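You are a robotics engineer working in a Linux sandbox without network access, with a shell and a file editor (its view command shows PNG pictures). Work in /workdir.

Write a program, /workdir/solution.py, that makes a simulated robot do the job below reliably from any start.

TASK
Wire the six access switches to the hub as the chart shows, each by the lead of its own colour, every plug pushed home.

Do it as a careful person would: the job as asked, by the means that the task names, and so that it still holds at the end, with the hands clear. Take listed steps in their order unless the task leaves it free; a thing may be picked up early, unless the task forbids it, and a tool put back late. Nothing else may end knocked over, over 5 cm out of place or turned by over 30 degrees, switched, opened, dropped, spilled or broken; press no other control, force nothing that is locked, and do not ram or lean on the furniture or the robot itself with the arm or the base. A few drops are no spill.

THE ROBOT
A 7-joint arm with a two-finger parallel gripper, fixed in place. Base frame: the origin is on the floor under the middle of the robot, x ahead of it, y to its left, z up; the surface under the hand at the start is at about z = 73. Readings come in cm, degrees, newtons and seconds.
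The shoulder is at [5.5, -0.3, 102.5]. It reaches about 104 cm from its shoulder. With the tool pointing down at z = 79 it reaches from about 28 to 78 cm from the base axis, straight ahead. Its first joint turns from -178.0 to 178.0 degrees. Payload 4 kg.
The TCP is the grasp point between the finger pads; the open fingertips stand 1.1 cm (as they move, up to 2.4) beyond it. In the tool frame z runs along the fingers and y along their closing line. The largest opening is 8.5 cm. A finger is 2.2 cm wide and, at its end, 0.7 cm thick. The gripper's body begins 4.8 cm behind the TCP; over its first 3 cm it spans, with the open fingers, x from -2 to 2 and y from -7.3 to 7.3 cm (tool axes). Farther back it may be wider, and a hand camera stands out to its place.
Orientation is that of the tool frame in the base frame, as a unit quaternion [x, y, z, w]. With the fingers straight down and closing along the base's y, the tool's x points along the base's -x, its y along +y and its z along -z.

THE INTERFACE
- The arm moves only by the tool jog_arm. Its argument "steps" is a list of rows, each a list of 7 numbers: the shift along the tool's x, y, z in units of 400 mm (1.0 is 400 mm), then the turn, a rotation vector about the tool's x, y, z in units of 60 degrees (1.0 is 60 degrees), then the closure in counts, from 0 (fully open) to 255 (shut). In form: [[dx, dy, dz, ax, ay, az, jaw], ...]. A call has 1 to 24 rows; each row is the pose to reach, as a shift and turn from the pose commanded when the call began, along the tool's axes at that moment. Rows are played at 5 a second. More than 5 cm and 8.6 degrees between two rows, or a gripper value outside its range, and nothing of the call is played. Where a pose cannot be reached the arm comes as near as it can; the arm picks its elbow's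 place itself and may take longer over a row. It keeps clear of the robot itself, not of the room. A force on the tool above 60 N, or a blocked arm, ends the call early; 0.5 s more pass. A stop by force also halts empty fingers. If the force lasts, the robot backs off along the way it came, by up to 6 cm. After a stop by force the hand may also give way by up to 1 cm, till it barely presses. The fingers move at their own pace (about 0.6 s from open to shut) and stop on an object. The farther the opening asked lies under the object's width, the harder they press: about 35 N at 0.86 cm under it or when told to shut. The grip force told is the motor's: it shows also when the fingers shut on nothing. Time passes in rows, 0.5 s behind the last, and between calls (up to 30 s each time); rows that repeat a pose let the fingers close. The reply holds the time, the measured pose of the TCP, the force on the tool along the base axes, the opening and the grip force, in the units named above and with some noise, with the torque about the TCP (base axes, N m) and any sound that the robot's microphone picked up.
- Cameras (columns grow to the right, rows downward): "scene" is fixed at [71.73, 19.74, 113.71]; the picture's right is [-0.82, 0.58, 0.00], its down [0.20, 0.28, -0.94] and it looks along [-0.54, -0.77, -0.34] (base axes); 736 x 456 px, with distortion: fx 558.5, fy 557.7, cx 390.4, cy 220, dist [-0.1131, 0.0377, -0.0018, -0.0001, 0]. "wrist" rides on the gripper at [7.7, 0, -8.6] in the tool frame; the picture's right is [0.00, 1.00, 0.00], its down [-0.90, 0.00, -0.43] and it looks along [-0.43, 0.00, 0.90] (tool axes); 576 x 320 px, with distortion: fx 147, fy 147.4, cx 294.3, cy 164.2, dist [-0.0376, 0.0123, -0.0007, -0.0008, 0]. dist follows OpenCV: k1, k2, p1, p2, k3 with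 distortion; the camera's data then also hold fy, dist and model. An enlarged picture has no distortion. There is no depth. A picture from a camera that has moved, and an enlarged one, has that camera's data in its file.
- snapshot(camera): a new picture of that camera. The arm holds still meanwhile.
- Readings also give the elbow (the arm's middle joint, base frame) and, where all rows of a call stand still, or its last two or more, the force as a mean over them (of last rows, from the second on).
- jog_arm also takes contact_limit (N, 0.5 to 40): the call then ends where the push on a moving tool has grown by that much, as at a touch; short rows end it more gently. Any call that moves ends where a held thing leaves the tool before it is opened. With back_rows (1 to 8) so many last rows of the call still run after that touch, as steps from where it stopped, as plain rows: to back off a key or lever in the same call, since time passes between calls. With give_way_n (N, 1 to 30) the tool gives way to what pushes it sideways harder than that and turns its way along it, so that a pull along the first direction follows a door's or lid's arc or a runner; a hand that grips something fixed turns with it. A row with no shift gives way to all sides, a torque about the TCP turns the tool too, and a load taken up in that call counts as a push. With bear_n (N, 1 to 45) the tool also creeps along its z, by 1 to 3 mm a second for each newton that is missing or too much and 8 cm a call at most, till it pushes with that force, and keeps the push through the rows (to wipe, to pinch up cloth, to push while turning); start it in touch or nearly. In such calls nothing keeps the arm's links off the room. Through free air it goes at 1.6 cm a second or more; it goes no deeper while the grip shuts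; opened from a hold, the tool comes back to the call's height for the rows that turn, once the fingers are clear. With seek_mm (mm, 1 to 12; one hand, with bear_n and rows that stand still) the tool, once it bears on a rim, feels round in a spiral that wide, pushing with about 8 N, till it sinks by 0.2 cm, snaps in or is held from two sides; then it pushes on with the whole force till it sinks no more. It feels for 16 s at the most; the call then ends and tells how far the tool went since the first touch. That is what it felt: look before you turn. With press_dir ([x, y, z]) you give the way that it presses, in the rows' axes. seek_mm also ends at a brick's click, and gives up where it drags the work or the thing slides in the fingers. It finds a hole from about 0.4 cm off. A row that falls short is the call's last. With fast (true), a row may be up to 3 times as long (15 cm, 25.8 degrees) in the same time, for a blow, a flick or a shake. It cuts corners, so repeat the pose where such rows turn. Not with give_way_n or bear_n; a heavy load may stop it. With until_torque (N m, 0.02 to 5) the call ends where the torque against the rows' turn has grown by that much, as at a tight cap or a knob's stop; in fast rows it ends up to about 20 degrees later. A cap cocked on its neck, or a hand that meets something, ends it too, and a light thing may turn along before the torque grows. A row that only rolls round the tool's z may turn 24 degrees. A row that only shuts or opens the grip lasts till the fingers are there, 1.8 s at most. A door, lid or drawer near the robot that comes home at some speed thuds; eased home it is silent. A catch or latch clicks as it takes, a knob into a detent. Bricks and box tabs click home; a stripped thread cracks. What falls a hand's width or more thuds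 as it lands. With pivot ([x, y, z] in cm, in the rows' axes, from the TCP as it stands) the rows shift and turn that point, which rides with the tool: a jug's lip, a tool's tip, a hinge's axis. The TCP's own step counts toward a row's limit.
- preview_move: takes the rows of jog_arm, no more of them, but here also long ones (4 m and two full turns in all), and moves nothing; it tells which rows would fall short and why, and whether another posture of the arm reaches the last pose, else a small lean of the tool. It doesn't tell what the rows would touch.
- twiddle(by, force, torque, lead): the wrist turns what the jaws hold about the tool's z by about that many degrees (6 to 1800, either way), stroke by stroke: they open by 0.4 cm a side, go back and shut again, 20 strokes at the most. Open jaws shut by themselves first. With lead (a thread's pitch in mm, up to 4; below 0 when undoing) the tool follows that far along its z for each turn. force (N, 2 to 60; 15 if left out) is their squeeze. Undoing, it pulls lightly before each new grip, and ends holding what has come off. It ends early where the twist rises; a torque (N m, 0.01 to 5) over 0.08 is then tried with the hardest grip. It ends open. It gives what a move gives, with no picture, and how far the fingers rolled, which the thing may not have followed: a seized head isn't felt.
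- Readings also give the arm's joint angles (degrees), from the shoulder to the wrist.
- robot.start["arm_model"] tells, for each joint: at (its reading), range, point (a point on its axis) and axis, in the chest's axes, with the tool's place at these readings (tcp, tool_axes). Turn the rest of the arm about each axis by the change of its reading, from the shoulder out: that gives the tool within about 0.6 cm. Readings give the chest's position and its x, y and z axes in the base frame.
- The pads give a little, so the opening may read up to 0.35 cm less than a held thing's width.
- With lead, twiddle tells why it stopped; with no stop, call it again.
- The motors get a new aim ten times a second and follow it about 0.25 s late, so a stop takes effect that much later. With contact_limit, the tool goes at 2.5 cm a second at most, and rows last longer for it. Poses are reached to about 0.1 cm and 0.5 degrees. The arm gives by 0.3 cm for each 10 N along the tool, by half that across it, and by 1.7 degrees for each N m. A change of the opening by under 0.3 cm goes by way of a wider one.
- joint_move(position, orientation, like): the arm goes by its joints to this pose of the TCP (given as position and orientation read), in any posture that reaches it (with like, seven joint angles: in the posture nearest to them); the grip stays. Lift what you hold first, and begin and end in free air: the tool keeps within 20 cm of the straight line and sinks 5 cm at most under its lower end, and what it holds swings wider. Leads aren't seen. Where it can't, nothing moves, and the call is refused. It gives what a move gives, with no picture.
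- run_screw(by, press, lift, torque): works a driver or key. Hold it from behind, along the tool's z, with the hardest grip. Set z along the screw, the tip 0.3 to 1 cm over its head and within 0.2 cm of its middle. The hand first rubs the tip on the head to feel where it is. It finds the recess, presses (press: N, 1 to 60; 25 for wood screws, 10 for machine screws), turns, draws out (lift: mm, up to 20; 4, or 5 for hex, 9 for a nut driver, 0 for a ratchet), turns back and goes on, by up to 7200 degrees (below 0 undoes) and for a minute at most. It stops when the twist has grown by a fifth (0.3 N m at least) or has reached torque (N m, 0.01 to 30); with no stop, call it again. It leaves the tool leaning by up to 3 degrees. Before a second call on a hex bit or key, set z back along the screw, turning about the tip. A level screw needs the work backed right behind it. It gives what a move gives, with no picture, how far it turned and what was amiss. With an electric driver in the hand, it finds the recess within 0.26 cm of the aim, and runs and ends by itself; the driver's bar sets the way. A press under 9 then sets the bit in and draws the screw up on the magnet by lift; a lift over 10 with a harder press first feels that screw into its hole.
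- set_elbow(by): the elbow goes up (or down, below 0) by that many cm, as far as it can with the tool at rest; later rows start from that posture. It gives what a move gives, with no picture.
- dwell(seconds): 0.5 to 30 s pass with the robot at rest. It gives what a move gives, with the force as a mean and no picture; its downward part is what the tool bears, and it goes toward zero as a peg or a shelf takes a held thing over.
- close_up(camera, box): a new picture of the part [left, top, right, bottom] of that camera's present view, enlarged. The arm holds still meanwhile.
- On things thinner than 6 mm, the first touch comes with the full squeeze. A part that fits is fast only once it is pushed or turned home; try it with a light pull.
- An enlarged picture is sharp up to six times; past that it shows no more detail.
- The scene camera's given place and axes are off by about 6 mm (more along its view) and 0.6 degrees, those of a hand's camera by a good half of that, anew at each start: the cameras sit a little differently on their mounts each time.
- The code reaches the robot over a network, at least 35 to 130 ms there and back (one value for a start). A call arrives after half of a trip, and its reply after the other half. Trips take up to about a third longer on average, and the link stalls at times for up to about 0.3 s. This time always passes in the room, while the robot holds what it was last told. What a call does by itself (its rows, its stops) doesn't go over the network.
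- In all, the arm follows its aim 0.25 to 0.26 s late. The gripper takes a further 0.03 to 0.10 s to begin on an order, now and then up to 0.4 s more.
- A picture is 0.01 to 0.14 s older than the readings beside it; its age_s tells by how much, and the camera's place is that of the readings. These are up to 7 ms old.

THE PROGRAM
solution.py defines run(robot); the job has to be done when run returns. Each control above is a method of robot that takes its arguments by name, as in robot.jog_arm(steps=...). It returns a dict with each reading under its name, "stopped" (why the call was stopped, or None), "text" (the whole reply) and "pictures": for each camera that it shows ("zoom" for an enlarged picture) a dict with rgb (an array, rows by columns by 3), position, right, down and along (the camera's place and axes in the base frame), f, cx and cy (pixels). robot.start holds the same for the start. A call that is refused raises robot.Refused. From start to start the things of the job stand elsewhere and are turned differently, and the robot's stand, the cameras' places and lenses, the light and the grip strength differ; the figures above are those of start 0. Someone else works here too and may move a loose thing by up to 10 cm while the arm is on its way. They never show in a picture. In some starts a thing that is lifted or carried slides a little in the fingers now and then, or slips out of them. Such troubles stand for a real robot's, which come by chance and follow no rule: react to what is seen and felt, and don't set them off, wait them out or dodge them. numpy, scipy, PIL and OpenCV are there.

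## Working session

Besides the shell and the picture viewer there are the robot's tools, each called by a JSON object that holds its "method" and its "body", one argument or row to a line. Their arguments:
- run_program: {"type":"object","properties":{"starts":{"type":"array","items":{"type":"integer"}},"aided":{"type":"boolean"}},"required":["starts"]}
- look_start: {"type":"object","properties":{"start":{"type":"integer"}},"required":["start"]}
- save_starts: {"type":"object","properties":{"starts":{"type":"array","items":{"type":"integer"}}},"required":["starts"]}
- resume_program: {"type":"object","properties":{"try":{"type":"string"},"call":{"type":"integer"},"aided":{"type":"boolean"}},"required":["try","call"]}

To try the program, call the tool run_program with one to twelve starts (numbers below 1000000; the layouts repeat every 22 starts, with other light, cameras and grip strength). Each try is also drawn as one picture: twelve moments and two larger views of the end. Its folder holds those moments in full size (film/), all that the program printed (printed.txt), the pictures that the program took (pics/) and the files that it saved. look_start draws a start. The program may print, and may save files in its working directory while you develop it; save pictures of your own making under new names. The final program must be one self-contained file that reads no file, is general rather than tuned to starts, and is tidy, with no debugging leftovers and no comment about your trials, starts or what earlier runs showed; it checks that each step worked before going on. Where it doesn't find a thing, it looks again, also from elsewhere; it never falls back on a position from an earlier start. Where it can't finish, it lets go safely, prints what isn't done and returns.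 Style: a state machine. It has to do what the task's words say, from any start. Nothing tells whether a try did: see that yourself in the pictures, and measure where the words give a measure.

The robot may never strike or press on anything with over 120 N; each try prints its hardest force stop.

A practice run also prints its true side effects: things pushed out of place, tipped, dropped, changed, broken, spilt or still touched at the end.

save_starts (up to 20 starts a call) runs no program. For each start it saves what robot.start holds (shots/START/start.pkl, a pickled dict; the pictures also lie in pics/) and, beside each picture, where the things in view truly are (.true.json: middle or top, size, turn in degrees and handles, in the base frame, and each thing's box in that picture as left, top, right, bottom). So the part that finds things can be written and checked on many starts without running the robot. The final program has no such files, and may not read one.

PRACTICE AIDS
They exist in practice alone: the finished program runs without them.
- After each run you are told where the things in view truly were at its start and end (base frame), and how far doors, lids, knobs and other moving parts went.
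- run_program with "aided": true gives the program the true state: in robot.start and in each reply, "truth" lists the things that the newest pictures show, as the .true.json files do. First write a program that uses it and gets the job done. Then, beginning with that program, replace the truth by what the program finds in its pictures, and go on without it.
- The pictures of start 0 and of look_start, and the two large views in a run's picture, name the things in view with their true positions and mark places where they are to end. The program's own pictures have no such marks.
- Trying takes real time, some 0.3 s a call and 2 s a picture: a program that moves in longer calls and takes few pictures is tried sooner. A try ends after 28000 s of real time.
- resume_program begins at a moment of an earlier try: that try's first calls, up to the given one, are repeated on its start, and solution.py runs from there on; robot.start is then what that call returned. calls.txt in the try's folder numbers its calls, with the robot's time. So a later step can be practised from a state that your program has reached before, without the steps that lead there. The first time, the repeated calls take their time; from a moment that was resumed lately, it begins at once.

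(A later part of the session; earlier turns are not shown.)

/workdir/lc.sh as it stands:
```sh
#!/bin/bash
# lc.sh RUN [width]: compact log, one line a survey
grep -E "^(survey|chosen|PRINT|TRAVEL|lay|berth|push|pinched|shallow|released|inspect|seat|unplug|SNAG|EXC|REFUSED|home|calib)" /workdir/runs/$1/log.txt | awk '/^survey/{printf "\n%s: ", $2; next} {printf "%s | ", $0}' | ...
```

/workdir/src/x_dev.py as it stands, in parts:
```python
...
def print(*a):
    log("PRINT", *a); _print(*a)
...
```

```bash
cd /workdir && wc -l src/*.py && cat src/g_job.py
```

```text
   216 src/a_core.py
   233 src/b_arm.py
   166 src/c_row.py
   105 src/d_chart.py
   347 src/e_leads.py
   405 src/f_room.py
   736 src/g_job.py
    30 src/x_dev.py
  2238 total
# ---------------------------------------------------------------- the job

class State(Enum):
    FIND_ROW = auto()
    MEASURE_SOCKETS = auto()
    READ_CHART = auto()
    SURVEY = auto()
    CHOOSE = auto()
    PICK = auto()
    PINCH = auto()
    FREE = auto()
    STRAIGHTEN = auto()
    CARRY = auto()
    INSERT = auto()
    RELEASE = auto()
    PUT_DOWN = auto()
    INSPECT = auto()
    SEAT = auto()
    UNPLUG = auto()
    PARK = auto()
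    DONE = auto()


# Where the pin is tried, along and across the hand's lean; the camera tells the first less well.
DABS = ((0, 0), (0.17, 0), (-0.17, 0), (0, 0.16), (0, -0.16), (0.34, 0), (-0.34, 0), (0.2, 0.16), (-0.2, -0.16),
        (0.2, -0.16), (-0.2, 0.16))


def socket_name(index):
    return f"hub socket {index + 1}" if index < 6 else f"the {COLOURS[index - 6]} switch"


def row_frame(caps, shoulder):
    """The middle of a row of caps, its direction, and the direction away from the robot."""
    points = np.array(list(caps.values()))
    middle = points.mean(0)
    across = np.linalg.svd(points - middle)[2][0]
    away = np.cross(UP, across)
    sign = np.sign(away @ (middle - shoulder))
    return middle, sign * across, sign * away


class Job:
    """Each state is a method of the same name that returns the next state."""

    def __init__(self, robot):
        self.robot, self.arm = robot, Arm(robot)
        self.scene = View(robot.start["pictures"]["scene"])
        self.bench = self.chart = self.chart_home = self.leads = self.room = None
        self.colour = self.plug = self.socket = self.grasp = self.held = self.lifted = self.berth = None
        self.plugged, self.doubtful, self.checked, self.unproven = {}, set(), set(), set()
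        self.setbacks = Counter()
        self.tried = []

    def run(self, state=State.FIND_ROW):
        while state is not State.DONE:
            log("STATE", state.name, clock(self.arm))
            try:
                state = getattr(self, state.name.lower())()
            except Exception as error:
                log("EXCEPTION", __import__("traceback").format_exc())
                print(f"The step {state.name} broke off: {error}")
                state = self.recover(state)

    def recover(self, state):
        """Lets go safely after a step has broken off; returns the state to go on with."""
        if state is State.PARK:
            return State.DONE
        if state in (State.CARRY, State.INSERT):
            return State.PUT_DOWN
        if state in (State.PICK, State.PINCH, State.FREE, State.STRAIGHTEN, State.RELEASE, State.PUT_DOWN, State.SEAT,
                     State.UNPLUG):
            self.back_off(RELEASE_WIDTH)
        if not self.again("errors", 5):
            return State.PARK
        return State.SURVEY if self.chart else State.FIND_ROW

    def again(self, what, times):
        """Counts a repetition; True while there have been no more than so many."""
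        self.setbacks[what] += 1
        return self.setbacks[what] <= times

    def travel(self, goal, *then, height=None):
        """Goes up, across above the leads and down to a pose, in a posture that also suits the poses after it."""
        arm = self.arm
        if height is None:
            height = max(TABLE_Z + 15, self.room.top + 5 if self.room else 0)
        behind = [(arm.pose, arm.joints)]
        for pose, joints in plan_route(arm, self.chart, goal, arm.best_posture(goal, *then)[0], height):
            if not (arm.swing(pose, joints) or arm.go(pose, limit=6)) or np.linalg.norm(arm.force) > 8:
                log("TRAVEL FAILED", len(behind), arm.reply["stopped"], arm.pose.place, pose.place, goal.place, arm.joints, joints, arm.force)
                for step in reversed(behind):
                    arm.swing(*step)
                return False
            behind.append((pose, joints))
        return True

    def scene_view(self):
        return View(self.robot.snapshot(camera="scene")["pictures"]["scene"])

    # ------------------------------------------------------------ getting to know the bench

    def find_row(self):
        arm = self.arm
        caps = find_caps(self.scene, TABLE_Z)
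        for yaw, tilt, distance in ((0, 10, 38), (0, 0, 44), (25, 18, 40), (-25, 18, 40), (0, 25, 42)):
            if len(caps) < 2:
                caps = self.scan_for_caps()
            if len(caps) < 2:
                break
            middle, _, away = row_frame(caps, arm.shoulder)
            pose = arm.aimed_at(middle, heading(away) + yaw, tilt, distance)
            self.travel(arm.within_reach(pose), height=TABLE_Z + 28)
            caps = in_line({**caps, **find_caps(arm.snapshot(), TABLE_Z)})
            if len(caps) == len(COLOURS):
                self.bench = self.rough_bench(caps, yaw, tilt)
                if self.bench:
                    return State.MEASURE_SOCKETS
        print("The switches and the hub were not found.")
        return State.PARK

    def scan_for_caps(self):
        arm, caps = self.arm, {}
        for bearing in heading(arm.pose.place - arm.shoulder) + np.array([0, -35, 35, 70]):
            place = np.r_[(arm.shoulder + 38 * level(bearing))[:2], TABLE_Z + 36]
            self.travel(Pose(place, tool_axes(bearing, 10)), height=place[2])
            caps = max(caps, in_line({**caps, **find_caps(arm.snapshot(), TABLE_Z)}), key=len)
        return caps

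    def rough_bench(self, caps, yaw, tilt):
        arm = self.arm
        middle, across, away = row_frame(caps, arm.shoulder)
        self.travel(arm.within_reach(arm.aimed_at(middle, heading(away) + yaw, tilt, 33)))
        view = arm.close_up(box_around([middle - 12 * across, middle + 12 * across], 5))
        hub = find_hub(view, middle + (HUB_HEIGHT - CAP_HEIGHT) * UP, across)
        if hub is None:
            return None
        sockets = {}
        for side in (-1, 1):
            group = {colour: cap for colour, cap in caps.items() if side * (cap - middle) @ across > 0}
            view = arm.close_up(box_around(list(group.values()), 7))
            for colour, cap in group.items():
                guess = cap + CAP_TO_SOCKET * away + (BLOCK_HEIGHT - CAP_HEIGHT) * UP
                found = find_socket(view, guess, colour, 2.5)
                sockets[colour] = guess if found is None else found
        return Bench([*hub, *(sockets[colour] for colour in range(len(COLOURS)))])

    def measure_sockets(self):
        arm, bench = self.arm, self.bench
        groups = bench.groups()
        spread = 15 * self.setbacks["sockets"]
        for group, yaw, tilt in ((0, 0, 0), (0, 70, 15), (1, 80, -10), (1, 0, -12), (2, 10, 0), (2, -75, 15),
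                                 (1, -90, 30)):
            pose = arm.aimed_at(bench.sockets[groups[group]].mean(0), heading(bench.away) + yaw + spread, tilt, 23)
            pose = arm.within_reach(pose)
            if arm.strain(pose) < 1 and self.travel(pose, height=TABLE_Z + 12):
                before = arm.pose  # dev
                arm.jog([arm.pose])
                log("settle", (arm.pose.place - before.place).round(2), before.turn_to(arm.pose).round(2), (pose.place - before.place).round(2), arm.joints.round())
                for sockets in (bench.sockets[group] for group in groups):
                    wide = arm.wide_view()
                    if wide.sees(sockets.mean(0), 20) and unit(wide.place - sockets.mean(0))[2] > 0.55:
                        bench.look(arm.close_up(box_around(sockets, 2)), 1.2)
        if len(bench.sightings) >= 25:
            arm.mount, misses = bench.adjust(arm.mount)
            log("calib", len(misses), misses.mean(), misses.max(), np.bincount([s[0] for s in bench.sightings]))
            log("sockets", bench.sockets.tolist())
            log("mount", arm.mount.tolist())
            if np.median(misses) < 0.04:
                return State.READ_CHART
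        if self.again("sockets", 2):
            return State.FIND_ROW
        print("The sockets could not be measured.")
        return State.PARK

    def read_chart(self):
        arm, bench = self.arm, self.bench
        self.scene = self.scene_view()
        for yaw, tilt, distance, margin in ((0, 50, 42, 0), (20, 45, 38, 10), (-20, 45, 38, 10), (0, 35, 45, 10)):
            box = [bench.point(x, y, z) for x in (-36 - margin, 26 + margin) for y, z in ((28 - margin, 0), (46, 24))]
            pose = arm.aimed_at(bench.point(-5, 38, 13), heading(bench.away) + yaw, tilt, distance)
            self.travel(arm.within_reach(pose))
            chart = read_chart(arm.mosaic(box, 3.6), bench)
            if chart:
                break
        else:
            chart = read_chart(View(zoom_on(self.robot, "scene", self.scene, box)), bench)
        log("chart", chart and [*map(float, chart.foot), heading(chart.across)])
        log("wiring", chart and chart.wiring)
        self.chart, self.chart_home = chart or self.chart, self.chart_home or chart
        if self.chart is None:
            print("The chart could not be read.")
            return State.PARK
        return State.SURVEY

    # ------------------------------------------------------------ deciding

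    def survey(self):
        arm, bench = self.arm, self.bench
        if self.chart.has_moved(self.scene, self.scene_view()) and self.again("chart", 3):
            return State.READ_CHART
        stations = [Pose.holding(arm.lens_place, bench.point(across, away, 39), heading(bench.away), tilt)
                    for across, away, tilt in ((-17, 4, 14), (0, 22, -4), (15, 4, 14))]
        if np.linalg.norm(stations[2].place - arm.pose.place) < np.linalg.norm(stations[0].place - arm.pose.place):
            stations.reverse()
        views = []
        for station in stations:
            if not self.travel(arm.within_reach(station)):
                return State.SURVEY if self.again("travel", 4) else State.PARK
            views.append(arm.mosaic([bench.point(x, y) for x in (-46, 46) for y in (-13, 35)]))
        keep_survey(self, views)
        self.doubtful = {index for index in self.plugged if socket_is_bare(views, bench.sockets[index])}
        self.leads = Leads(views, bench, self.chart, set(self.plugged.values()))
        self.room = Room(bench, self.chart, set(self.plugged), self.leads.points, self.leads.arches)
        return State.CHOOSE

    def open_sockets(self, colour):
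        """The sockets that a lead has yet to go into, its switch's first."""
        return [index for index in (6 + colour, self.chart.wiring[colour]) if index not in self.plugged]

    def loose_plugs(self, colour):
        standing = [self.bench.sockets[index] for index, own in self.plugged.items() if own == colour]
        plugs = [plug for plug in self.leads.plugs[colour]
                 if all(distance_to_segment(plug.middle, socket, socket + 3 * UP) > 1.0 for socket in standing)]
        return [settled(plug, self.bench.table_z, 0.3) for plug in plugs]

    def anchor(self, colour):
        """Where the other end of a lead is held by a socket, or None."""
        return next((self.bench.sockets[index] + (BARREL_LENGTH + RELIEF_LENGTH) * UP
                     for index, own in self.plugged.items() if own == colour), None)

    def is_astray(self, colour):
        """Whether a lead that is not yet begun lies over the row, where others would pin it down."""
        _, away, height = self.bench.local(self.leads.lines[colour]).T
        return self.anchor(colour) is None and self.setbacks["astray", colour] < 4 \
            and np.sum(away < np.where(height > 1.8, 4.0, 1.5)) > 1

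    def is_caught(self, colour):
        """Whether a lead runs in under the chart's card, with one of its plugs not in front of that."""
        in_front = sum(not self.chart.is_behind(plug.middle) for plug in self.loose_plugs(colour))
        return in_front < len(self.open_sockets(colour)) and self.chart.crossing(self.room.cables[colour]) is not None

    def blocker(self, socket):
        """The hub socket of another lead whose cable lies on this socket, or None."""
        mouth = self.bench.sockets[socket] + CABLE_RADIUS * UP
        return next((index for index, own in self.plugged.items()
                     if index < 6 and self.room.trees[own].query(mouth)[0] < 0.7), None)

    def rank(self, colour):
        """Low for the lead that should come next: one astray, one begun, else the nearest that lies under no other.

        A lead whose sockets are close together waits, as its slack may fall over other sockets.
        """
        bench = self.bench
        distance = np.mean(np.abs(bench.local(self.room.cables[colour])[:, 1]))
        covers = sum(bool(self.open_sockets(other)) for other in self.leads.covered_by[colour])
        slack = np.linalg.norm(bench.sockets[6 + colour] - bench.sockets[self.chart.wiring[colour]]) < 11
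        return 0.15 * distance + 3 * covers + 2.8 * slack + 1.2 * self.setbacks[colour] \
            + 9 * len(self.open_sockets(colour)) - 20 * self.is_astray(colour)

    def choose(self):
        if self.setbacks["free"] and max(map(self.chart_shift, (-1, 1))) > 3 and self.again("straighten", 6):
            return State.STRAIGHTEN
        if len(self.plugged) == len(self.bench.sockets):
            self.doubtful = set(self.plugged)
        if self.doubtful - self.checked:
            return State.INSPECT
        if len(self.plugged) == len(self.bench.sockets) or not self.again("rounds", 70):
            return State.PARK
        least, best = np.inf, None
        for rank, colour in sorted((self.rank(colour), colour) for colour in range(len(COLOURS))
                                   if self.open_sockets(colour) and len(self.leads.lines[colour])):
            log("  rank", COLOURS[colour], round(rank, 1), self.leads.covered_by[colour])
            for cost, *move in self.moves_for(colour, least - rank):
                if rank + cost < least:
                    least, best, self.colour = rank + cost, move, colour
        if best is None:
            return State.SURVEY if self.again("no move", 2) else State.PARK
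        state, self.plug, self.socket, self.grasp = best
        self.setbacks["astray", self.colour] += self.is_astray(self.colour)
        log("chosen", state.name, COLOURS[self.colour], self.bench.local(self.grasp.pose.place).round(1), "to", self.socket, "cost", round(self.grasp.cost, 2), "tilt", round(self.grasp.pose.tilt))
        return state

    def plan_pick(self, room, plug, socket):
        """The best grasp of a plug for this socket; with no socket, for shifting it."""
        if socket is None:
            return plan_shallow_grasp(self.arm, room, plug)
        return plan_grasp(self.arm, room, plug, hold_costs(plan_berths(self.arm, room, socket, plug.colour)))

    def plan_put_down(self, colour, taken_at, held):
        """Where to lay an end of a lead that was taken with the hand at this pose, or None."""
< truncated lines 301-451 >
...grasp.width)
        if abs(arm.width - 2 * BARREL_RADIUS) > 0.15:
            self.setback("the fingers did not shut on the plug alone")
            return self.back_off(grasp.width)
        self.lift(grasp)
        if self.socket is None:
            log("shallow", arm.width)
            return State.PUT_DOWN
        self.measure_hold(self.held)
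        self.lifted, self.setbacks["attempts"] = self.held, 0
        return State.CARRY

    def pinch(self):
        arm, grasp = self.arm, self.grasp
        self.tried.append(grasp.pose.to_base(FINGER_CORNER * UP))
        arm.grip(grasp.width)
        if not self.travel(grasp.pose.shifted(8 * UP), grasp.pose) or not self.take(grasp):
            return self.back_off(grasp.width)
        log("pinched", arm.width)
        if arm.width < 0.6 * CABLE_RADIUS:
            self.setback("the fingers missed the cable")
            return self.back_off(grasp.width)
        self.lift(grasp)
        return State.PUT_DOWN

    def free(self):
        """Peels a cable out from under the chart's card.  A plain pull would tow the chart, so the fingers wind it."""
        arm, grasp = self.arm, self.grasp
        fold, wind, _ = winding_stroke(arm, self.room, grasp, self.chart_home)
        self.setbacks["free"] += 1
        arm.grip(grasp.width)
        if not self.travel(grasp.pose.shifted(8 * UP), grasp.pose, *fold, *wind) or not self.take(grasp):
            return self.back_off(grasp.width)
        log("freeing grip", arm.width, arm.joints.round(), arm.force); peek(self, "00")
        if arm.width < 0.6 * CABLE_RADIUS:
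            self.setback("the fingers missed the cable")
            return self.back_off(grasp.width)
        angle = 0
        for pose in wind if arm.go(*fold, step=1) else []:
            angle += 10
            if not arm.go(pose, step=1) or np.linalg.norm(arm.force) > 20:
                break
            angle % 20 == 0 and log("wind", angle, arm.force, (np.array(arm.reply["torque"]) @ arm.pose.axes).round(2), arm.width, arm.joints.round()); (angle % 40 == 0 or pose is wind[-1]) and peek(self, f"{angle:03d}")
        if angle:
            arm.go(*unwinding(self.room, arm.pose, angle), step=1)
        peek(self, "u")
        self.back_off(4.0)
        peek(self, "z")
        return State.READ_CHART

    def chart_shift(self, side):
        """How far the chart's corner on this side has come forward."""
        return (self.chart.corner(side) - self.chart_home.foot) @ self.chart_home.forward

    def straighten(self):
        """Pushes the chart back into line with the shut fingers, near the corner that has come forward most."""
        arm, across = self.arm, 14 * max((-1, 1), key=self.chart_shift)
        start, touch, end, clear = (
            Pose.holding(tip_corner(-20), chart.point(across, -0.25) + gap * chart.forward, heading(-chart.forward), 14)
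            for chart, gap in ((self.chart, 2), (self.chart, 0), (self.chart_home, 0), (self.chart_home, 2)))
        arm.grip(0.3)
        if self.travel(start.shifted(4 * UP), start, end) and arm.go(start, step=1, limit=4):
            peek(self, f"s{self.setbacks['straighten']}a")
            arm.go(touch, end, clear, step=0.5, limit=8)
            log("straightened", arm.stopped, arm.force); peek(self, f"s{self.setbacks['straighten']}b")
        self.withdraw()
        return State.READ_CHART

    def holds_plug(self):
        return self.arm.width > 2 * BARREL_RADIUS - 0.3

    def measure_hold(self, expected, steady=True):
        """Measures how the plug sits in the fingers; False if it isn't seen there."""
        arm = self.arm
        guess = expected.carried_to(arm.pose)
        plug = fit_held_plug(arm.close_up([guess.at(2.3), guess.at(-4.3)]), guess, arm.pose.axes[:, 1], steady)
        log_hold(arm, guess, plug)  # dev
        if plug:
            self.held = plug.seen_from(arm.pose)
        return plug is not None

    # ------------------------------------------------------------ plugging it in

    def carry(self):
        arm, bench = self.arm, self.bench
        berth = plan_plugging(arm, self.room, self.socket, self.held)
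        if berth is None or not self.again("attempts", 3):
            self.setback("the plug did not go in" if berth else "there is no way to stand over its socket", 4)
            self.setbacks["refused", self.socket] += 1
            return State.PUT_DOWN
        self.berth = berth.pose
        waiting = stand_off(bench, self.berth).shifted((self.setbacks["attempts"] - 1) * UP)
        arrived = self.travel(waiting, self.berth, self.berth.backed(5), height=bench.table_z + 15)
        log("berth lean", round(wrap(self.berth.yaw - heading(bench.away))), "tilt", round(self.berth.tilt), "cost", round(berth.cost, 2), arm.joints.round())
        if not self.holds_plug():
            self.setback("the plug slipped out")
            return self.back_off(3.0)
        return State.INSERT if arrived else State.CARRY

    def gap(self):
        """How far the held plug's face is above its socket."""
        return self.held.carried_to(self.arm.pose).face[2] - self.bench.sockets[self.socket, 2]

    def pin_at(self, offset):
        """The hand that has the plug upright with the tip of its pin that far from the socket's middle."""
        pose = plugging_pose(self.bench.sockets[self.socket] + offset, self.held, self.berth.yaw)
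        return pose.shifted(-PIN_LENGTH * pose.axes @ self.held.way)

    def find_hole(self):
        """Brings the pin in from the side and dabs it on the socket, then around it, till it sinks in."""
        arm, yaw = self.arm, self.berth.yaw
        arm.go(self.pin_at(2.5 * self.bench.away + 0.7 * UP), self.pin_at(0.7 * UP), step=1)
        for ahead, aside in DABS:
            offset = ahead * level(yaw) + aside * level(yaw + 90)
            self.steer(self.pin_at(offset + 0.3 * UP), self.held.at(PIN_LENGTH), 0.05)
            arm.press(6, 8)
            log("dab", ahead, aside, round(self.gap(), 2), ((arm.pose.to_base(self.held.at(PIN_LENGTH)) - self.bench.sockets[self.socket]) @ np.array([level(yaw), level(yaw + 90)]).T).round(2), arm.force)
            if self.gap() < PIN_LENGTH - 0.35:
                return True
            arm.go(arm.pose.shifted(0.6 * UP))
        return False

    def push_home(self):
        """Pushes the held plug down, harder if it isn't home at once; True if it was heard to snap in."""
        arm = self.arm
        arm.heard = ""
        for force in (14, 21):
            arm.press(force, 8)
            log("push", round(self.gap(), 2), ((self.held.carried_to(arm.pose).face - self.bench.sockets[self.socket]) @ np.array([level(self.berth.yaw), level(self.berth.yaw + 90)]).T).round(2), arm.force, arm.heard)
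            if "snap" in arm.heard and self.gap() < 0.04:
                break
        return "snap" in arm.heard

    def insert(self):
        arm = self.arm
        if not self.measure_hold(self.lifted, steady=self.setbacks["attempts"] != 2):
            return State.CARRY
        berth = plugging_pose(self.bench.sockets[self.socket], self.held, self.berth.yaw)
        if self.room.hand_clearance([berth], arm.width, self.socket) < 0.15 or arm.strain(berth) >= 1:
            log("berth unfit")
            return State.CARRY
        if self.find_hole() and self.push_home():
            self.plugged[self.socket] = self.colour
            return State.RELEASE
        film(self, f"failed{self.setbacks['attempts']}")
        arm.go(arm.pose.shifted(2.5 * UP), step=0.5)
        return State.CARRY

    def release(self):
        arm = self.arm
        arm.grip(RELEASE_WIDTH)
        arm.go(arm.pose.backed(1), step=0.5)
        arm.go(arm.pose.backed(5), step=0.5, limit=5)
        socket = self.bench.sockets[self.socket]  # dev
        log("released", arm.force, arm.reply["stopped"], "gap", standing_gap(arm.close_up([socket - 1.5 * UP, socket + 5.5 * UP]), socket, self.colour))
        film(self, "released")
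        self.withdraw()
        return State.SURVEY

    def rise(self, limit=6):
        """Lifts the hand out of the leads; False if one of them holds it with that force."""
        arm = self.arm
        above = arm.within_reach(arm.pose.shifted((self.bench.table_z + 26 - arm.pose.place[2]) * UP))
        risen = arm.go(above, step=2, limit=limit) or not arm.stopped
        if not risen: log("SNAGGED", self.bench.local(arm.pose.place), arm.width, arm.force); film(self, f"snagged{len(_LOG)}")  # dev
        return risen

    def withdraw(self):
        """Lifts the empty hand, and slips out of a lead that has hooked on it.

        A lead between the fingers comes off when they hang wide open, one over a knuckle when the hand steps aside.
        """
        arm, start = self.arm, self.arm.pose
        if self.rise():
            return
        slack = arm.pose.shifted(-min(arm.pose.place[2] - start.place[2], 2.5) * UP)
        escapes = [(6.0, slack, Pose(slack.place, tool_axes(start.yaw, 0)))]
        escapes += [(1.2, start, start.shifted(UP + 9 * level(heading(self.bench.away) + side)))
                    for side in (0, 60, -60, 120, -120, 180)]
        for width, first, last in escapes:
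            if arm.strain(first, last) < 1 and self.room.hand_clearance(first.path_to(last, 2), width) > 0.5:
                arm.go(arm.pose.shifted(-UP))
                arm.grip(width)
                if arm.go(first, step=2, limit=8) and arm.go(last, step=2, limit=6) and self.rise():
                    return
        self.rise(40)

    def put_down(self):
        arm, bench, anchor = self.arm, self.bench, self.anchor(self.colour)
        pose = self.plan_put_down(self.colour, self.grasp.pose, self.held)
        lift = np.clip(overhang(self.held) + 9, 11, 24 if anchor is None else 16)
        log("lay", pose and (bench.local(pose.place).round(1), round(wrap(pose.yaw - heading(bench.across)))), "over", round(overhang(self.held), 1))
        if pose and self.travel(pose.shifted(3 * UP), pose, height=bench.table_z + lift):
            arm.go(pose.shifted(0.1 * UP), step=0.4, limit=4)
        state = self.back_off(3.0)
        film(self, "laid")
        return state

    # ------------------------------------------------------------ finishing

    def measure_gaps(self, group):
        """How far the plugs in these sockets stand out; one that no view shows well is left out."""
        arm, bench, gaps = self.arm, self.bench, {}
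        target = bench.sockets[group].mean(0) + 2 * UP
        stations = []
        for lean, tilt in product(range(-120, 121, 15), (-35, -25, -10)):
            pose = arm.aimed_at(target, heading(bench.away) + lean, tilt, 24)
            if arm.strain(pose) < 0.9 and self.room.hand_clearance([pose], arm.width) > 2:
                stations.append((abs(lean) / 40 + (tilt + 35) / 15 + 5 * self.room.brush([pose], arm.width), pose))
        for _ in range(4):
            if len(gaps) == len(group) or not stations:
                break
            pose = min(stations, key=lambda station: station[0])[1]
            stations = [station for station in stations if abs(wrap(station[1].yaw - pose.yaw)) > 20]
            if not self.travel(pose):
                continue
            for index in set(group) - set(gaps):
                socket = bench.sockets[index]
                gap = standing_gap(arm.close_up([socket - 1.5 * UP, socket + 5.5 * UP]), socket, self.plugged[index])
                if gap is not None:
                    gaps[index] = gap
            log("inspect", round(wrap(pose.yaw - heading(bench.away))), round(pose.tilt), {int(k): round(float(g), 2) for k, g in gaps.items()})
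        return gaps

    def inspect(self):
        for group in self.bench.groups():
            group = [index for index in group if index in self.doubtful - self.checked]
            gaps = self.measure_gaps(group) if group else {}
            for index in group:
                self.unproven.discard(index)
                if gaps.get(index, np.inf) > SEATED_GAP:
                    self.socket, self.colour = index, self.plugged[index]
                    self.grasp = best_berth(self.arm, self.room, index, self.colour)
                    if self.grasp and self.again(("seat", index), 2 if index in gaps else 1):
                        self.grasp.pose = self.grasp.pose.shifted(gaps.get(index, 0) * UP)
                        return State.SEAT
                    self.unproven.add(index)
                self.checked.add(index)
        return State.CHOOSE

    def take_standing(self):
        """Shuts the fingers on the plug that stands in the socket; False if they don't get there or find none."""
        arm, self.held, self.berth = self.arm, self.grasp.held, self.grasp.pose
        self.checked.clear()
        arm.grip(RELEASE_WIDTH)
        if not self.travel(self.berth.backed(6), self.berth):
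            return False
        self.steer(self.berth.backed(2), FINGER_CORNER, 0.1)
        if not arm.go(self.berth, step=0.4, limit=6):
            log("seat stopped", (arm.pose.place - self.berth.place).round(2), arm.force)
            return False
        arm.grip(0)
        log("seat", self.socket, arm.width)
        if not self.holds_plug():
            self.setback("a plug has come out")
            del self.plugged[self.socket]
        return self.holds_plug()

    def seat(self):
        """Pushes on a plug that stands out of its socket or is not seen there."""
        if self.take_standing():
            self.push_home()
        return State.RELEASE

    def unplug(self):
        """Pulls a plug out again, to free its own lead or the socket of another, which then comes first."""
        arm, colour = self.arm, self.plugged[self.socket]
        self.setbacks["unplug", self.socket] += 1
        self.setbacks[colour] = self.setbacks[self.colour] + 4 * (colour != self.colour)
        self.colour = colour
        if not self.take_standing():
            return State.RELEASE
        arm.go(arm.pose.shifted(3 * UP), step=0.3)
        log("unplugged", arm.width, arm.force)
        if not self.holds_plug():
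            self.setback("the fingers slipped off the plug")
            return State.RELEASE
        self.measure_hold(self.held)
        del self.plugged[self.socket]
        return State.PUT_DOWN

    def park(self):
        arm = self.arm
        bearing = heading((self.bench.origin if self.bench else arm.pose.place) - arm.shoulder)
        self.travel(Pose(np.r_[(arm.shoulder + 40 * level(bearing))[:2], TABLE_Z + 34], tool_axes(bearing, 0)))
        log("home", sorted(self.plugged))
        missing = [socket_name(index) for index in range(2 * len(COLOURS)) if index not in self.plugged]
        print(f"Not done: no plug in {', '.join(missing)}." if missing else "All six leads are plugged in.")
        for index in self.unproven & set(self.plugged):
            print(f"The plug in {socket_name(index)} is not seen to be home.")
        return State.DONE


def run(robot):
    Job(robot).run()
```

```bash
cd /workdir && ls runs/042_start144 | head -80; ls runs/042_start144/*failed* | head; sed -n 295,455p src/g_job.py
```

```text
calls.txt
f01_released.png
f02_released.png
f03_released.png
f04_laid.png
f05_laid.png
f06_laid.png
f07_laid.png
f08_laid.png
f09_laid.png
f10_laid.png
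f11_laid.png
f12_released.png
f13_laid.png
f14_released.png
f15_laid.png
f18_laid.png
f19_laid.png
f20_laid.png
f21_released.png
f22_released.png
f23_released.png
f24_released.png
f25_released.png
f26_released.png
f27_failed1.png
f27_failed2.png
f27_failed3.png
f27_laid.png
f28_failed1.png
f28_failed2.png
f28_failed3.png
f28_laid.png
f29_failed1.png
f29_failed2.png
f29_failed3.png
f29_laid.png
f30_failed1.png
f30_failed2.png
f30_failed3.png
f30_laid.png
f31_released.png
f32_released.png
film
film.png
log.txt
pics
printed.txt
solution.py
survey01.pkl
survey02.pkl
survey03.pkl
survey04.pkl
survey05.pkl
survey06.pkl
survey07.pkl
survey08.pkl
survey09.pkl
survey10.pkl
survey11.pkl
survey12.pkl
survey13.pkl
survey14.pkl
survey15.pkl
survey16.pkl
survey17.pkl
survey18.pkl
survey19.pkl
survey20.pkl
survey21.pkl
survey22.pkl
survey23.pkl
survey24.pkl
survey25.pkl
survey26.pkl
survey27.pkl
survey28.pkl
survey29.pkl
survey30.pkl
survey31.pkl
runs/042_start144/f27_failed1.png
runs/042_start144/f27_failed2.png
runs/042_start144/f27_failed3.png
runs/042_start144/f28_failed1.png
runs/042_start144/f28_failed2.png
runs/042_start144/f28_failed3.png
runs/042_start144/f29_failed1.png
runs/042_start144/f29_failed2.png
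runs/042_start144/f29_failed3.png
runs/042_start144/f30_failed1.png
        return plan_laying(self.arm, self.room, held, held.carried_to(taken_at), other_end, anchor is not None)

    def options_for(self, colour):
        """What might be done next with a lead, the likeliest first: rows of penalty, state, plug and socket.

        The end towards its switch goes first, since the other way round the cable curls about the hub's plug.  An end
        that can't be taken for plugging is shifted; so is one that is astray, or that would be dragged into the chart.
        The last resort is to pull a plug out again.
        """
        sockets, outward = self.open_sockets(colour), self.outward(colour)
        plugs = sorted(self.loose_plugs(colour)[:len(sockets)], key=lambda plug: -plug.middle @ outward)
        if len(plugs) < len(sockets) and plugs and (plugs[0].middle - self.room.cables[colour].mean(0)) @ outward < 0:
            plugs.insert(0, None)
        first, second = [*plugs, None, None][:2]
        if self.is_caught(colour):
            return [(15, State.FREE, None, None)]
        if second and self.chart.is_behind(second.middle):
            return [(2.5, State.PICK, second, None), (3, State.PINCH, second, None), (8, State.PICK, first, sockets[0])]
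        if first and self.chart.is_behind(first.middle):
            second = None
        shifts = [(2.5, State.PICK, first, None), (3, State.PINCH, first, None)]
        if self.is_astray(colour):
            return [*shifts, (7, State.PICK, second, None)]
        if self.setbacks["refused", sockets[0]] and self.blocker(sockets[0]) is not None:
            return [(0, State.UNPLUG, None, self.blocker(sockets[0])), (4, State.PICK, first, sockets[0])]
        return [(0, State.PICK, first, sockets[0]), *shifts, (8, State.PICK, second, sockets[-1]),
                *((9, State.UNPLUG, None, index) for index, own in self.plugged.items() if own == colour)]

    def outward(self, colour):
        """The direction in which the end of a lead lies that is to be taken first."""
        bench = self.bench
        if self.is_astray(colour):
            return -bench.away
        return np.sign(bench.local(bench.sockets[6 + colour])[0]) * bench.across

    def moves_for(self, colour, budget):
        """The options for a lead that can be carried out for less than `budget`: cost, state, plug, socket, grasp."""
        arm, room, moves = self.arm, self.room, []
        for penalty, state, plug, socket in self.options_for(colour):
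            if penalty >= min([budget, *(move[0] for move in moves)]):
                break
            if state is State.UNPLUG:
                grasp = self.setbacks["unplug", socket] < 2 and best_berth(arm, room, socket, self.plugged[socket])
            elif state is State.FREE:
                grasp = self.setbacks["free"] < 8 and plan_freeing(arm, room, colour)
            elif state is State.PINCH:
                grasp = plan_pinch(arm, room, colour, self.cable_from(colour, plug), self.anchor(colour), self.tried)
            else:
                grasp = plug and self.plan_pick(room, plug, socket)
                penalty += 1.5 * sum(np.linalg.norm(plug.middle - place) < 1 for place in self.tried) if grasp else 0
            log("  move", COLOURS[colour], penalty, state.name, plug and state is State.PICK and (self.bench.local(plug.middle).round(1), round(wrap(heading(plug.way) - heading(self.bench.across))), round(plug.pitch)), grasp and (round(float(grasp.width), 1), round(float(grasp.cost), 2), round(float(overhang(grasp.held)), 1)))
            is_shift = socket is None and state is not State.FREE
            if grasp and not (is_shift and self.plan_put_down(colour, grasp.pose, grasp.held) is None):
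                moves.append((penalty + grasp.cost, state, plug, socket, grasp))
        return moves

    def cable_from(self, colour, plug):
        """The line of a lead's cable from this plug on; with no plug, from the end that is to be taken next."""
        points, line, anchor = self.room.cables[colour], self.leads.lines[colour], self.anchor(colour)
        if plug:
            return trace_cable(points[distance_to_segment(points, plug.face, plug.tail) > 1.0], plug.tail)
        if anchor is not None:
            return trace_cable(points, anchor)[::-1]
        return line if (line[0] - line[-1]) @ self.outward(colour) > 0 else line[::-1]

    # ------------------------------------------------------------ taking a plug

    def setback(self, why, weight=1):
        print(f"{COLOURS[self.colour]} lead: {why}")
        self.setbacks[self.colour] += weight

    def steer(self, pose, point, tolerance):
        """Goes to a pose, and trims it till this point of the tool frame is where it should be."""
        arm = self.arm
        arm.go(pose, step=1.5)
        for _ in range(10):
            miss = pose.to_base(point) - arm.pose.to_base(point)
            if np.linalg.norm(miss * [1, 1, 0.4]) < tolerance:
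                return True
            arm.go(arm.pose.shifted(0.8 * miss) if arm.pose.is_near(pose, 1, 0.8) else pose)
        return np.linalg.norm(miss) < 3 * tolerance

    def look_closely(self, plug, grasp):
        """Two close views of a plug, from either side of it and above the leads; None if the hand can't get there."""
        arm, room = self.arm, self.room
        for height in (8, 11, 14, 18, 22):
            back = max((height + 13) * np.tan(np.radians(grasp.pose.tilt - 29)) - 4, 4)
            over = grasp.pose.shifted(height * UP - back * level(grasp.pose.yaw))
            poses = [over.shifted(aside * level(over.yaw + 90)) for aside in (-7, -3.5, 0, 3.5, 7)]
            poses = [pose for pose in poses if arm.strain(pose, grasp.pose) < 1
                     and room.hand_clearance([pose], grasp.width) > 0.8]
            if room.brush([*poses, grasp.pose.shifted(height * UP)], grasp.width) < 0.1:
                break
        poses = sorted(poses[:1] + poses[-1:], key=lambda pose: np.linalg.norm(pose.place - arm.pose.place))
        views = []
        for pose in poses or [grasp.pose.shifted(height * UP)]:
            if not (arm.go(pose) if views else self.travel(pose, *poses, grasp.pose)):
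                return None
            views.append(arm.close_up(box_around([plug.face, plug.tail], 2.3)))
        log("look", height, len(poses), arm.joints.round())
        return views

    def take(self, grasp):
        """Brings the open fingers down on a lead and shuts them; False if something is in their way."""
        arm = self.arm
        self.checked.clear()
        if abs(arm.width - grasp.width) > 0.15:
            arm.grip(grasp.width)
        arm.go(grasp.pose.shifted((arm.pose.place[2] - grasp.pose.place[2]) * UP), grasp.pose.shifted(3 * UP), step=2.5)
        if self.steer(grasp.pose.shifted(1.3 * UP), FINGER_CORNER, 0.1):
            arm.go(arm.pose.shifted((grasp.pose.place[2] - arm.pose.place[2] - 0.03) * UP), step=0.3, limit=3)
        log("down", (arm.pose.place - grasp.pose.place).round(2), "w", arm.width, round(grasp.width, 1), arm.force, bool(arm.reply["stopped"]))
        if arm.pose.place[2] > grasp.pose.place[2] + 0.25:
            self.setback("something is in the fingers' way")
            return False
        arm.grip(0)
        return True

    def lift(self, grasp):
        self.grasp, self.held = grasp, grasp.held
        self.arm.go(self.arm.pose.shifted(4 * UP), step=1)

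    def back_off(self, width):
        """Opens the fingers and draws them back."""
        arm = self.arm
        arm.grip(width)
        arm.go(arm.pose.shifted(4 * UP), step=1)
        self.withdraw()
        return State.SURVEY

    def pick(self):
        arm, table_z = self.arm, self.bench.table_z
        self.tried.append(self.plug.middle)
        arm.grip(self.grasp.width)
        views = self.look_closely(self.plug, self.grasp)
        plug = views and fit_loose_plug(views, self.plug)
        if plug: log("refit", (plug.middle - self.plug.middle).round(2), "z", round(plug.middle[2] - table_z, 2), "pitch", round(plug.pitch, 1), "yaw", round(wrap(heading(plug.way) - heading(self.plug.way)), 1), "fit", round(plug.score, 2))  # dev
        if not plug or plug.score < 0.55:
            self.setback("the plug is not where it was seen")
            return State.SURVEY
        room = self.room.with_cables(cables_near(views, plug.middle, table_z))
        grasp = self.plan_pick(room, settled(plug, table_z, 0.13), self.socket)
        log("regrasp", grasp and (float(round(grasp.cost, 2)), float(round(grasp.width, 1)), round(grasp.pose.tilt)))
        if grasp is None or grasp.cost > self.grasp.cost + 2:
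            self.setback("there is no room for the fingers")
            return State.SURVEY
        if not self.take(grasp):
            return self.back_off(grasp.width)
        if abs(arm.width - 2 * BARREL_RADIUS) > 0.15:
            self.setback("the fingers did not shut on the plug alone")
            return self.back_off(grasp.width)
        self.lift(grasp)
        if self.socket is None:
            log("shallow", arm.width)
            return State.PUT_DOWN
        self.measure_hold(self.held)
        self.lifted, self.setbacks["attempts"] = self.held, 0
        return State.CARRY

    def pinch(self):
        arm, grasp = self.arm, self.grasp
```

```bash
cd /workdir && ./lc.sh 042_start166 | grep -v "^  freeing" | cut -c1-220 | tail -22; cat src/x_dev.py; cat mont.py
```

```text
15: PINCH red [-0.3 12.4 2.6] to None cost 0.97 tilt 25 | pinched 0.31 | lay (([-3.6, 7.6, 2.8]), 20) over 3.7 | 
16: PICK red [ 5.3 10.9 2.5] to 1 cost 1.25 tilt 44 | BL 0 tilt 47 | push 0.01 snap | rel gap -0.03 | 
17: PICK blue [33.6 10. 2.4] to 10 cost 0.07 tilt 50 | BL 20 tilt 39 | push 0.01 snap | rel gap 2.77e-17 | 
18: PICK blue [-5.3 17.5 2.4] to 2 cost 0.08 tilt 50 | BL 0 tilt 40 | push 0.08 snap | push -0.47 snap | rel gap -0.05 | 
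19: PICK orange [11.9 13.1 2.5] to 7 cost 1.38 tilt 44 | BL 30 tilt 41 | push -0.03 snap | rel gap 2.77e-17 | 
20: PICK orange [-11.3 8.8 2.4] to 5 cost 0.67 tilt 50 | BL 0 tilt 40 | push 0.01 snap | rel gap None | 
21: PICK purple [13.5 21.5 2.4] to 11 cost 0.07 tilt 50 | BL 50 tilt 39 | push 0.14 | push -0.53 snap | rel gap 2.77e-17 | 
22: PICK purple [-1.5 14. 2.5] to 4 cost 0.55 tilt 44 | BL 0 tilt 46 | push 0.41 | push -0.28 | BL 0 tilt 46 | push 0.4 | push 0.14 | PRINT purple lead: there is no way to stand over its socket | lay (([ 1. , 13.7, 2.6])
23: UNPLUG purple [8.5 1.8 5.8] to 5 cost 0.53 tilt 40 | seat 5 1.07 | unplugged 1.07 [-0.4 0.1 -0.1] | lay (([-7.2, 13.4, 2.4]), 160) over -2.3 | 
24: PICK purple [-0.8 14.1 2.8] to None cost 0.0 tilt 0 | PRINT purple lead: there is no room for the fingers | 
25: PICK orange [-4.1 12.9 2.4] to 5 cost 0.07 tilt 50 | BL 0 tilt 40 | push 0.35 | push -0.17 | BL 0 tilt 40 | push 0.37 | push 0.3 | BL 10 tilt 38 | push 0.35 | push 0.27 | PRINT orange lead: the plug did not go in | l
26: PICK purple [-0.8 12.8 2.8] to None cost 0.0 tilt 0 | PRINT purple lead: there is no room for the fingers | 
27: PICK purple [-0.8 12.8 2.8] to None cost 0.0 tilt 0 | PRINT purple lead: there is no room for the fingers | 
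28: PICK purple [-0.8 12.8 2.8] to None cost 0.0 tilt 0 | PRINT purple lead: there is no room for the fingers | 
29: PICK orange [-4.8 12.4 2.4] to 5 cost 0.07 tilt 50 | BL 0 tilt 40 | push 0.38 | push -0.2 | BL 0 tilt 43 | push 0.4 | push 0.31 | BL 0 tilt 42 | push 0.35 | push 0.28 | PRINT orange lead: the plug did not go in | lay
30: PICK purple [-0.8 13.5 2.8] to None cost 2.2 tilt 0 | shallow 1.1 | lay (([-0.7, 16.2, 2.7]), 160) over -3.0 | 
31: PICK purple [-1.4 16.6 2.8] to None cost 0.0 tilt 0 | shallow 1.08 | lay (([ 0. , 16. , 2.8]), 160) over -2.3 | 
32: PICK purple [-0.3 16.2 2.5] to 4 cost 2.38 tilt 44 | BL 0 tilt 41 | push 0.09 snap | push -0.64 snap | rel gap 0.50 | 
33: PICK orange [-4.9 11.9 2.4] to 5 cost 0.19 tilt 50 | BL 0 tilt 39 | push 0.61 | push 0.03 | BL 0 tilt 40 | push 0.4 | push 0.3 | BL 0 tilt 38 | push 0.3 | push 0.21 | PRINT orange lead: the plug did not go in | lay (
34: PICK orange [-1.2 12.2 2.4] to 5 cost 0.4 tilt 50 | BL 0 tilt 40 | push -0.01 snap | rel gap -0.07 | 
35: inspect 0 35 {8: 0.0, 9: 0.02, 6: 0.0} | inspect 0 35 {0: 0.04, 1: 0.06, 2: 0.06, 5: 0.04} | inspect -30 35 {0: 0.04, 1: 0.06, 2: 0.06, 5: 0.04} | inspect 30 35 {0: 0.04, 1: 0.06, 2: 0.06, 5: 0.04, 3: 0.06} | inspect

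import pickle, time
np.set_printoptions(precision=3, suppress=True, linewidth=250)
_LOG = []
_N = [0]
_T0 = time.time()
def log(*a):
    _LOG.append(" ".join(str(x) for x in a))
    with open("log.txt", "a") as f: f.write(_LOG[-1] + "\n")
_print = print
def print(*a):
    log("PRINT", *a); _print(*a)
def clock(arm): return f"t={arm.reply.get('clock')} real={time.time()-_T0:.0f}"
def keep_survey(job, views):
    _N[0] += 1
    log("survey", _N[0])
    pickle.dump(dict(home=dict(job.plugged), views=[dict(jpg=cv2.imencode('.png', v.rgb[:, :, ::-1])[1], position=v.told_place, right=v.told_axes[0], down=v.told_axes[1], along=v.told_axes[2], f=v.focal[0], cx=v.centre[0], cy=v.centre[1]) for v in views]), open(f"survey{_N[0]:02d}.pkl", "wb"))
def film(job, tag):
    b = job.bench
    z = zoom_on(job.robot, "scene", job.scene, [b.point(x, y, z) for x in (-36, 36) for y in (-8, 22) for z in (0, 16)])
    cv2.imwrite(f"f{_N[0]:02d}_{tag}.png", z["rgb"][:, :, ::-1])

def log_hold(arm, guess, plug):
    if plug is None: return log("hold", None, "w", arm.width)
    change, normal = plug.at(PIN_LENGTH) - guess.at(PIN_LENGTH), np.cross(arm.pose.axes[:, 1], guess.way)
    log("hold", "tip", np.round([change @ guess.way, change @ normal, change @ arm.pose.axes[:, 1]], 2), "tilt", np.degrees([plug.way @ normal, plug.way @ arm.pose.axes[:, 1]]).round(1), "fit", round(plug.score, 2), "w", arm.width)

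def peek(job, tag):
    ch = job.chart_home
    z = zoom_on(job.robot, "scene", job.scene, [ch.point(x, 0) + y * ch.forward + h * UP for x in (10, 33) for y in (-5, 6) for h in (-1, 4)])
    cv2.imwrite(f"p_{job.setbacks['free']}{tag}.png", z["rgb"][:, :, ::-1])
import cv2,numpy as np,pickle,sys
d=sys.argv[1]+'/'; cols=int(sys.argv[2]); ims=[]
for n in sys.argv[3:]:
    if n.endswith('.png'): im=cv2.imread(d+n)
    else:
        P=pickle.load(open(d+n+'.pkl','rb'))['pictures']; im=list(P.values())[0]['rgb'][:,:,::-1]
    im=cv2.resize(im,(int(im.shape[1]*320/im.shape[0]),320),interpolation=cv2.INTER_AREA)[:,:576]; o=np.zeros((320,576,3),np.uint8); o[:,:im.shape[1]]=im
    cv2.putText(o,n,(4,14),0,.5,(0,255,255),1); ims.append(o)
while len(ims)%cols: ims.append(ims[0]*0)
cv2.imwrite('v/a.png',np.vstack([np.hstack(ims[i:i+cols]) for i in range(0,len(ims),cols)]))
```

```bash
cd /workdir && python3 mont.py runs/042_start144 2 f26_released.png f27_failed1.png f27_laid.png f28_failed1.png f30_failed3.png f31_released.png; cat sv.py; cat t41.py
```

```text
from dev import *
# sv.py run view n1 n2 ...  : flattened survey views
run=sys.argv[1]; k=int(sys.argv[2]); ims=[]
for n in sys.argv[3:]:
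    arm,b,ch,vs,home=state(run,int(n))
    sh=Sheet(b.point(0,0,0.5),b.across,-b.away,(-44,44),(-32,13),0.115)
    im=vs[k].sample(sh.grid()); cv2.putText(im,n,(4,16),0,.6,(255,255,0),2); ims.append(im)
if len(ims)%2: ims.append(ims[0]*0)
save(np.vstack([np.hstack(ims[i:i+2]) for i in range(0,len(ims),2)]))
from dev import *
run,n=sys.argv[1],int(sys.argv[2])
arm,b,ch,vs,home=state(run,n)
t=time.time(); L=Leads(vs,b,ch,set(home.values())); print(time.time()-t,[len(a) for a in L.arches])
C=[(255,0,0),(255,140,0),(220,220,0),(0,200,0),(0,80,255),(170,0,220)]
im=np.full((1000,1200,3),255,np.uint8)
for c in range(6):
    for P,r,k in ((L.arches[c],2,0.35),(L.points[c],2,1)):
        col=tuple(int(255-(255-x)*k) for x in C[c])
        for u,v,z in b.local(P):
            cv2.circle(im,(int(600+14*u),int(450-14*v)),r,col,-1); cv2.circle(im,(int(600+14*u),int(980-14*z)),r,col,-1)
cv2.line(im,(0,450),(1200,450),(0,0,0),1)
for z in (0,5,10,15,20): cv2.line(im,(0,980-14*z),(20,980-14*z),(0,0,0),1)
save(im,sys.argv[3])
```

View /workdir/v/a.png

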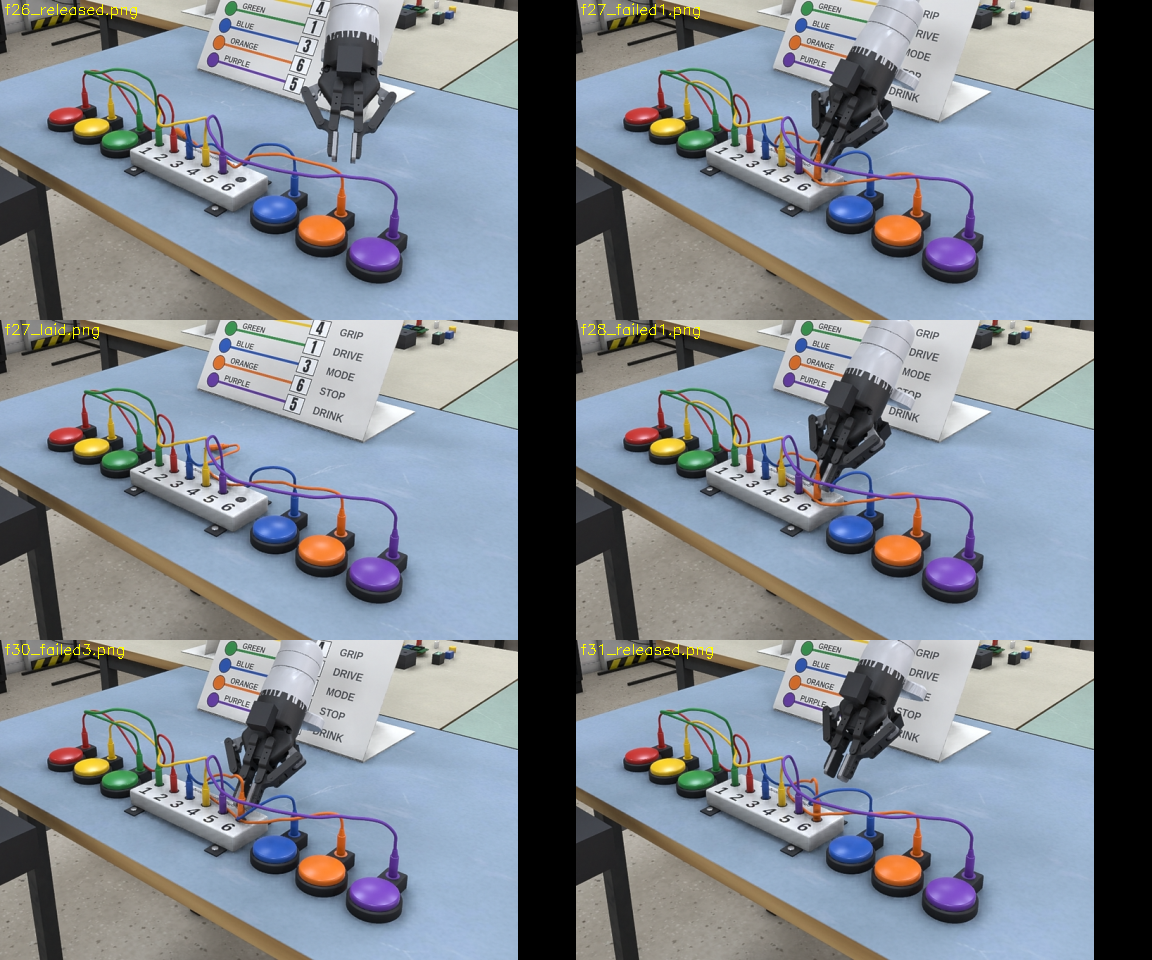

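```bash
cd /workdir && python3 - <<'E'
import cv2,numpy as np
ims=[]
for n in ['f26_released','f27_failed1','f27_failed2','f27_failed3','f28_failed1','f29_failed2','f30_failed3','f31_released','f32_released']:
    im=cv2.imread(f'runs/042_start144/{n}.png'); h,w=im.shape[:2]
    c=im[int(h*.3):int(h*.72),int(w*.3):int(w*.7)]
    c=cv2.resize(c,(500,int(500*c.shape[0]/c.shape[1])),interpolation=cv2.INTER_CUBIC); cv2.putText(c,n,(4,14),0,.5,(0,255,255),1); ims.append(c)
print(h,w)
cv2.imwrite('v/a.png',np.vstack([np.hstack(ims[i:i+3]) for i in range(0,9,3)]))
E
```

```text
454 736
```

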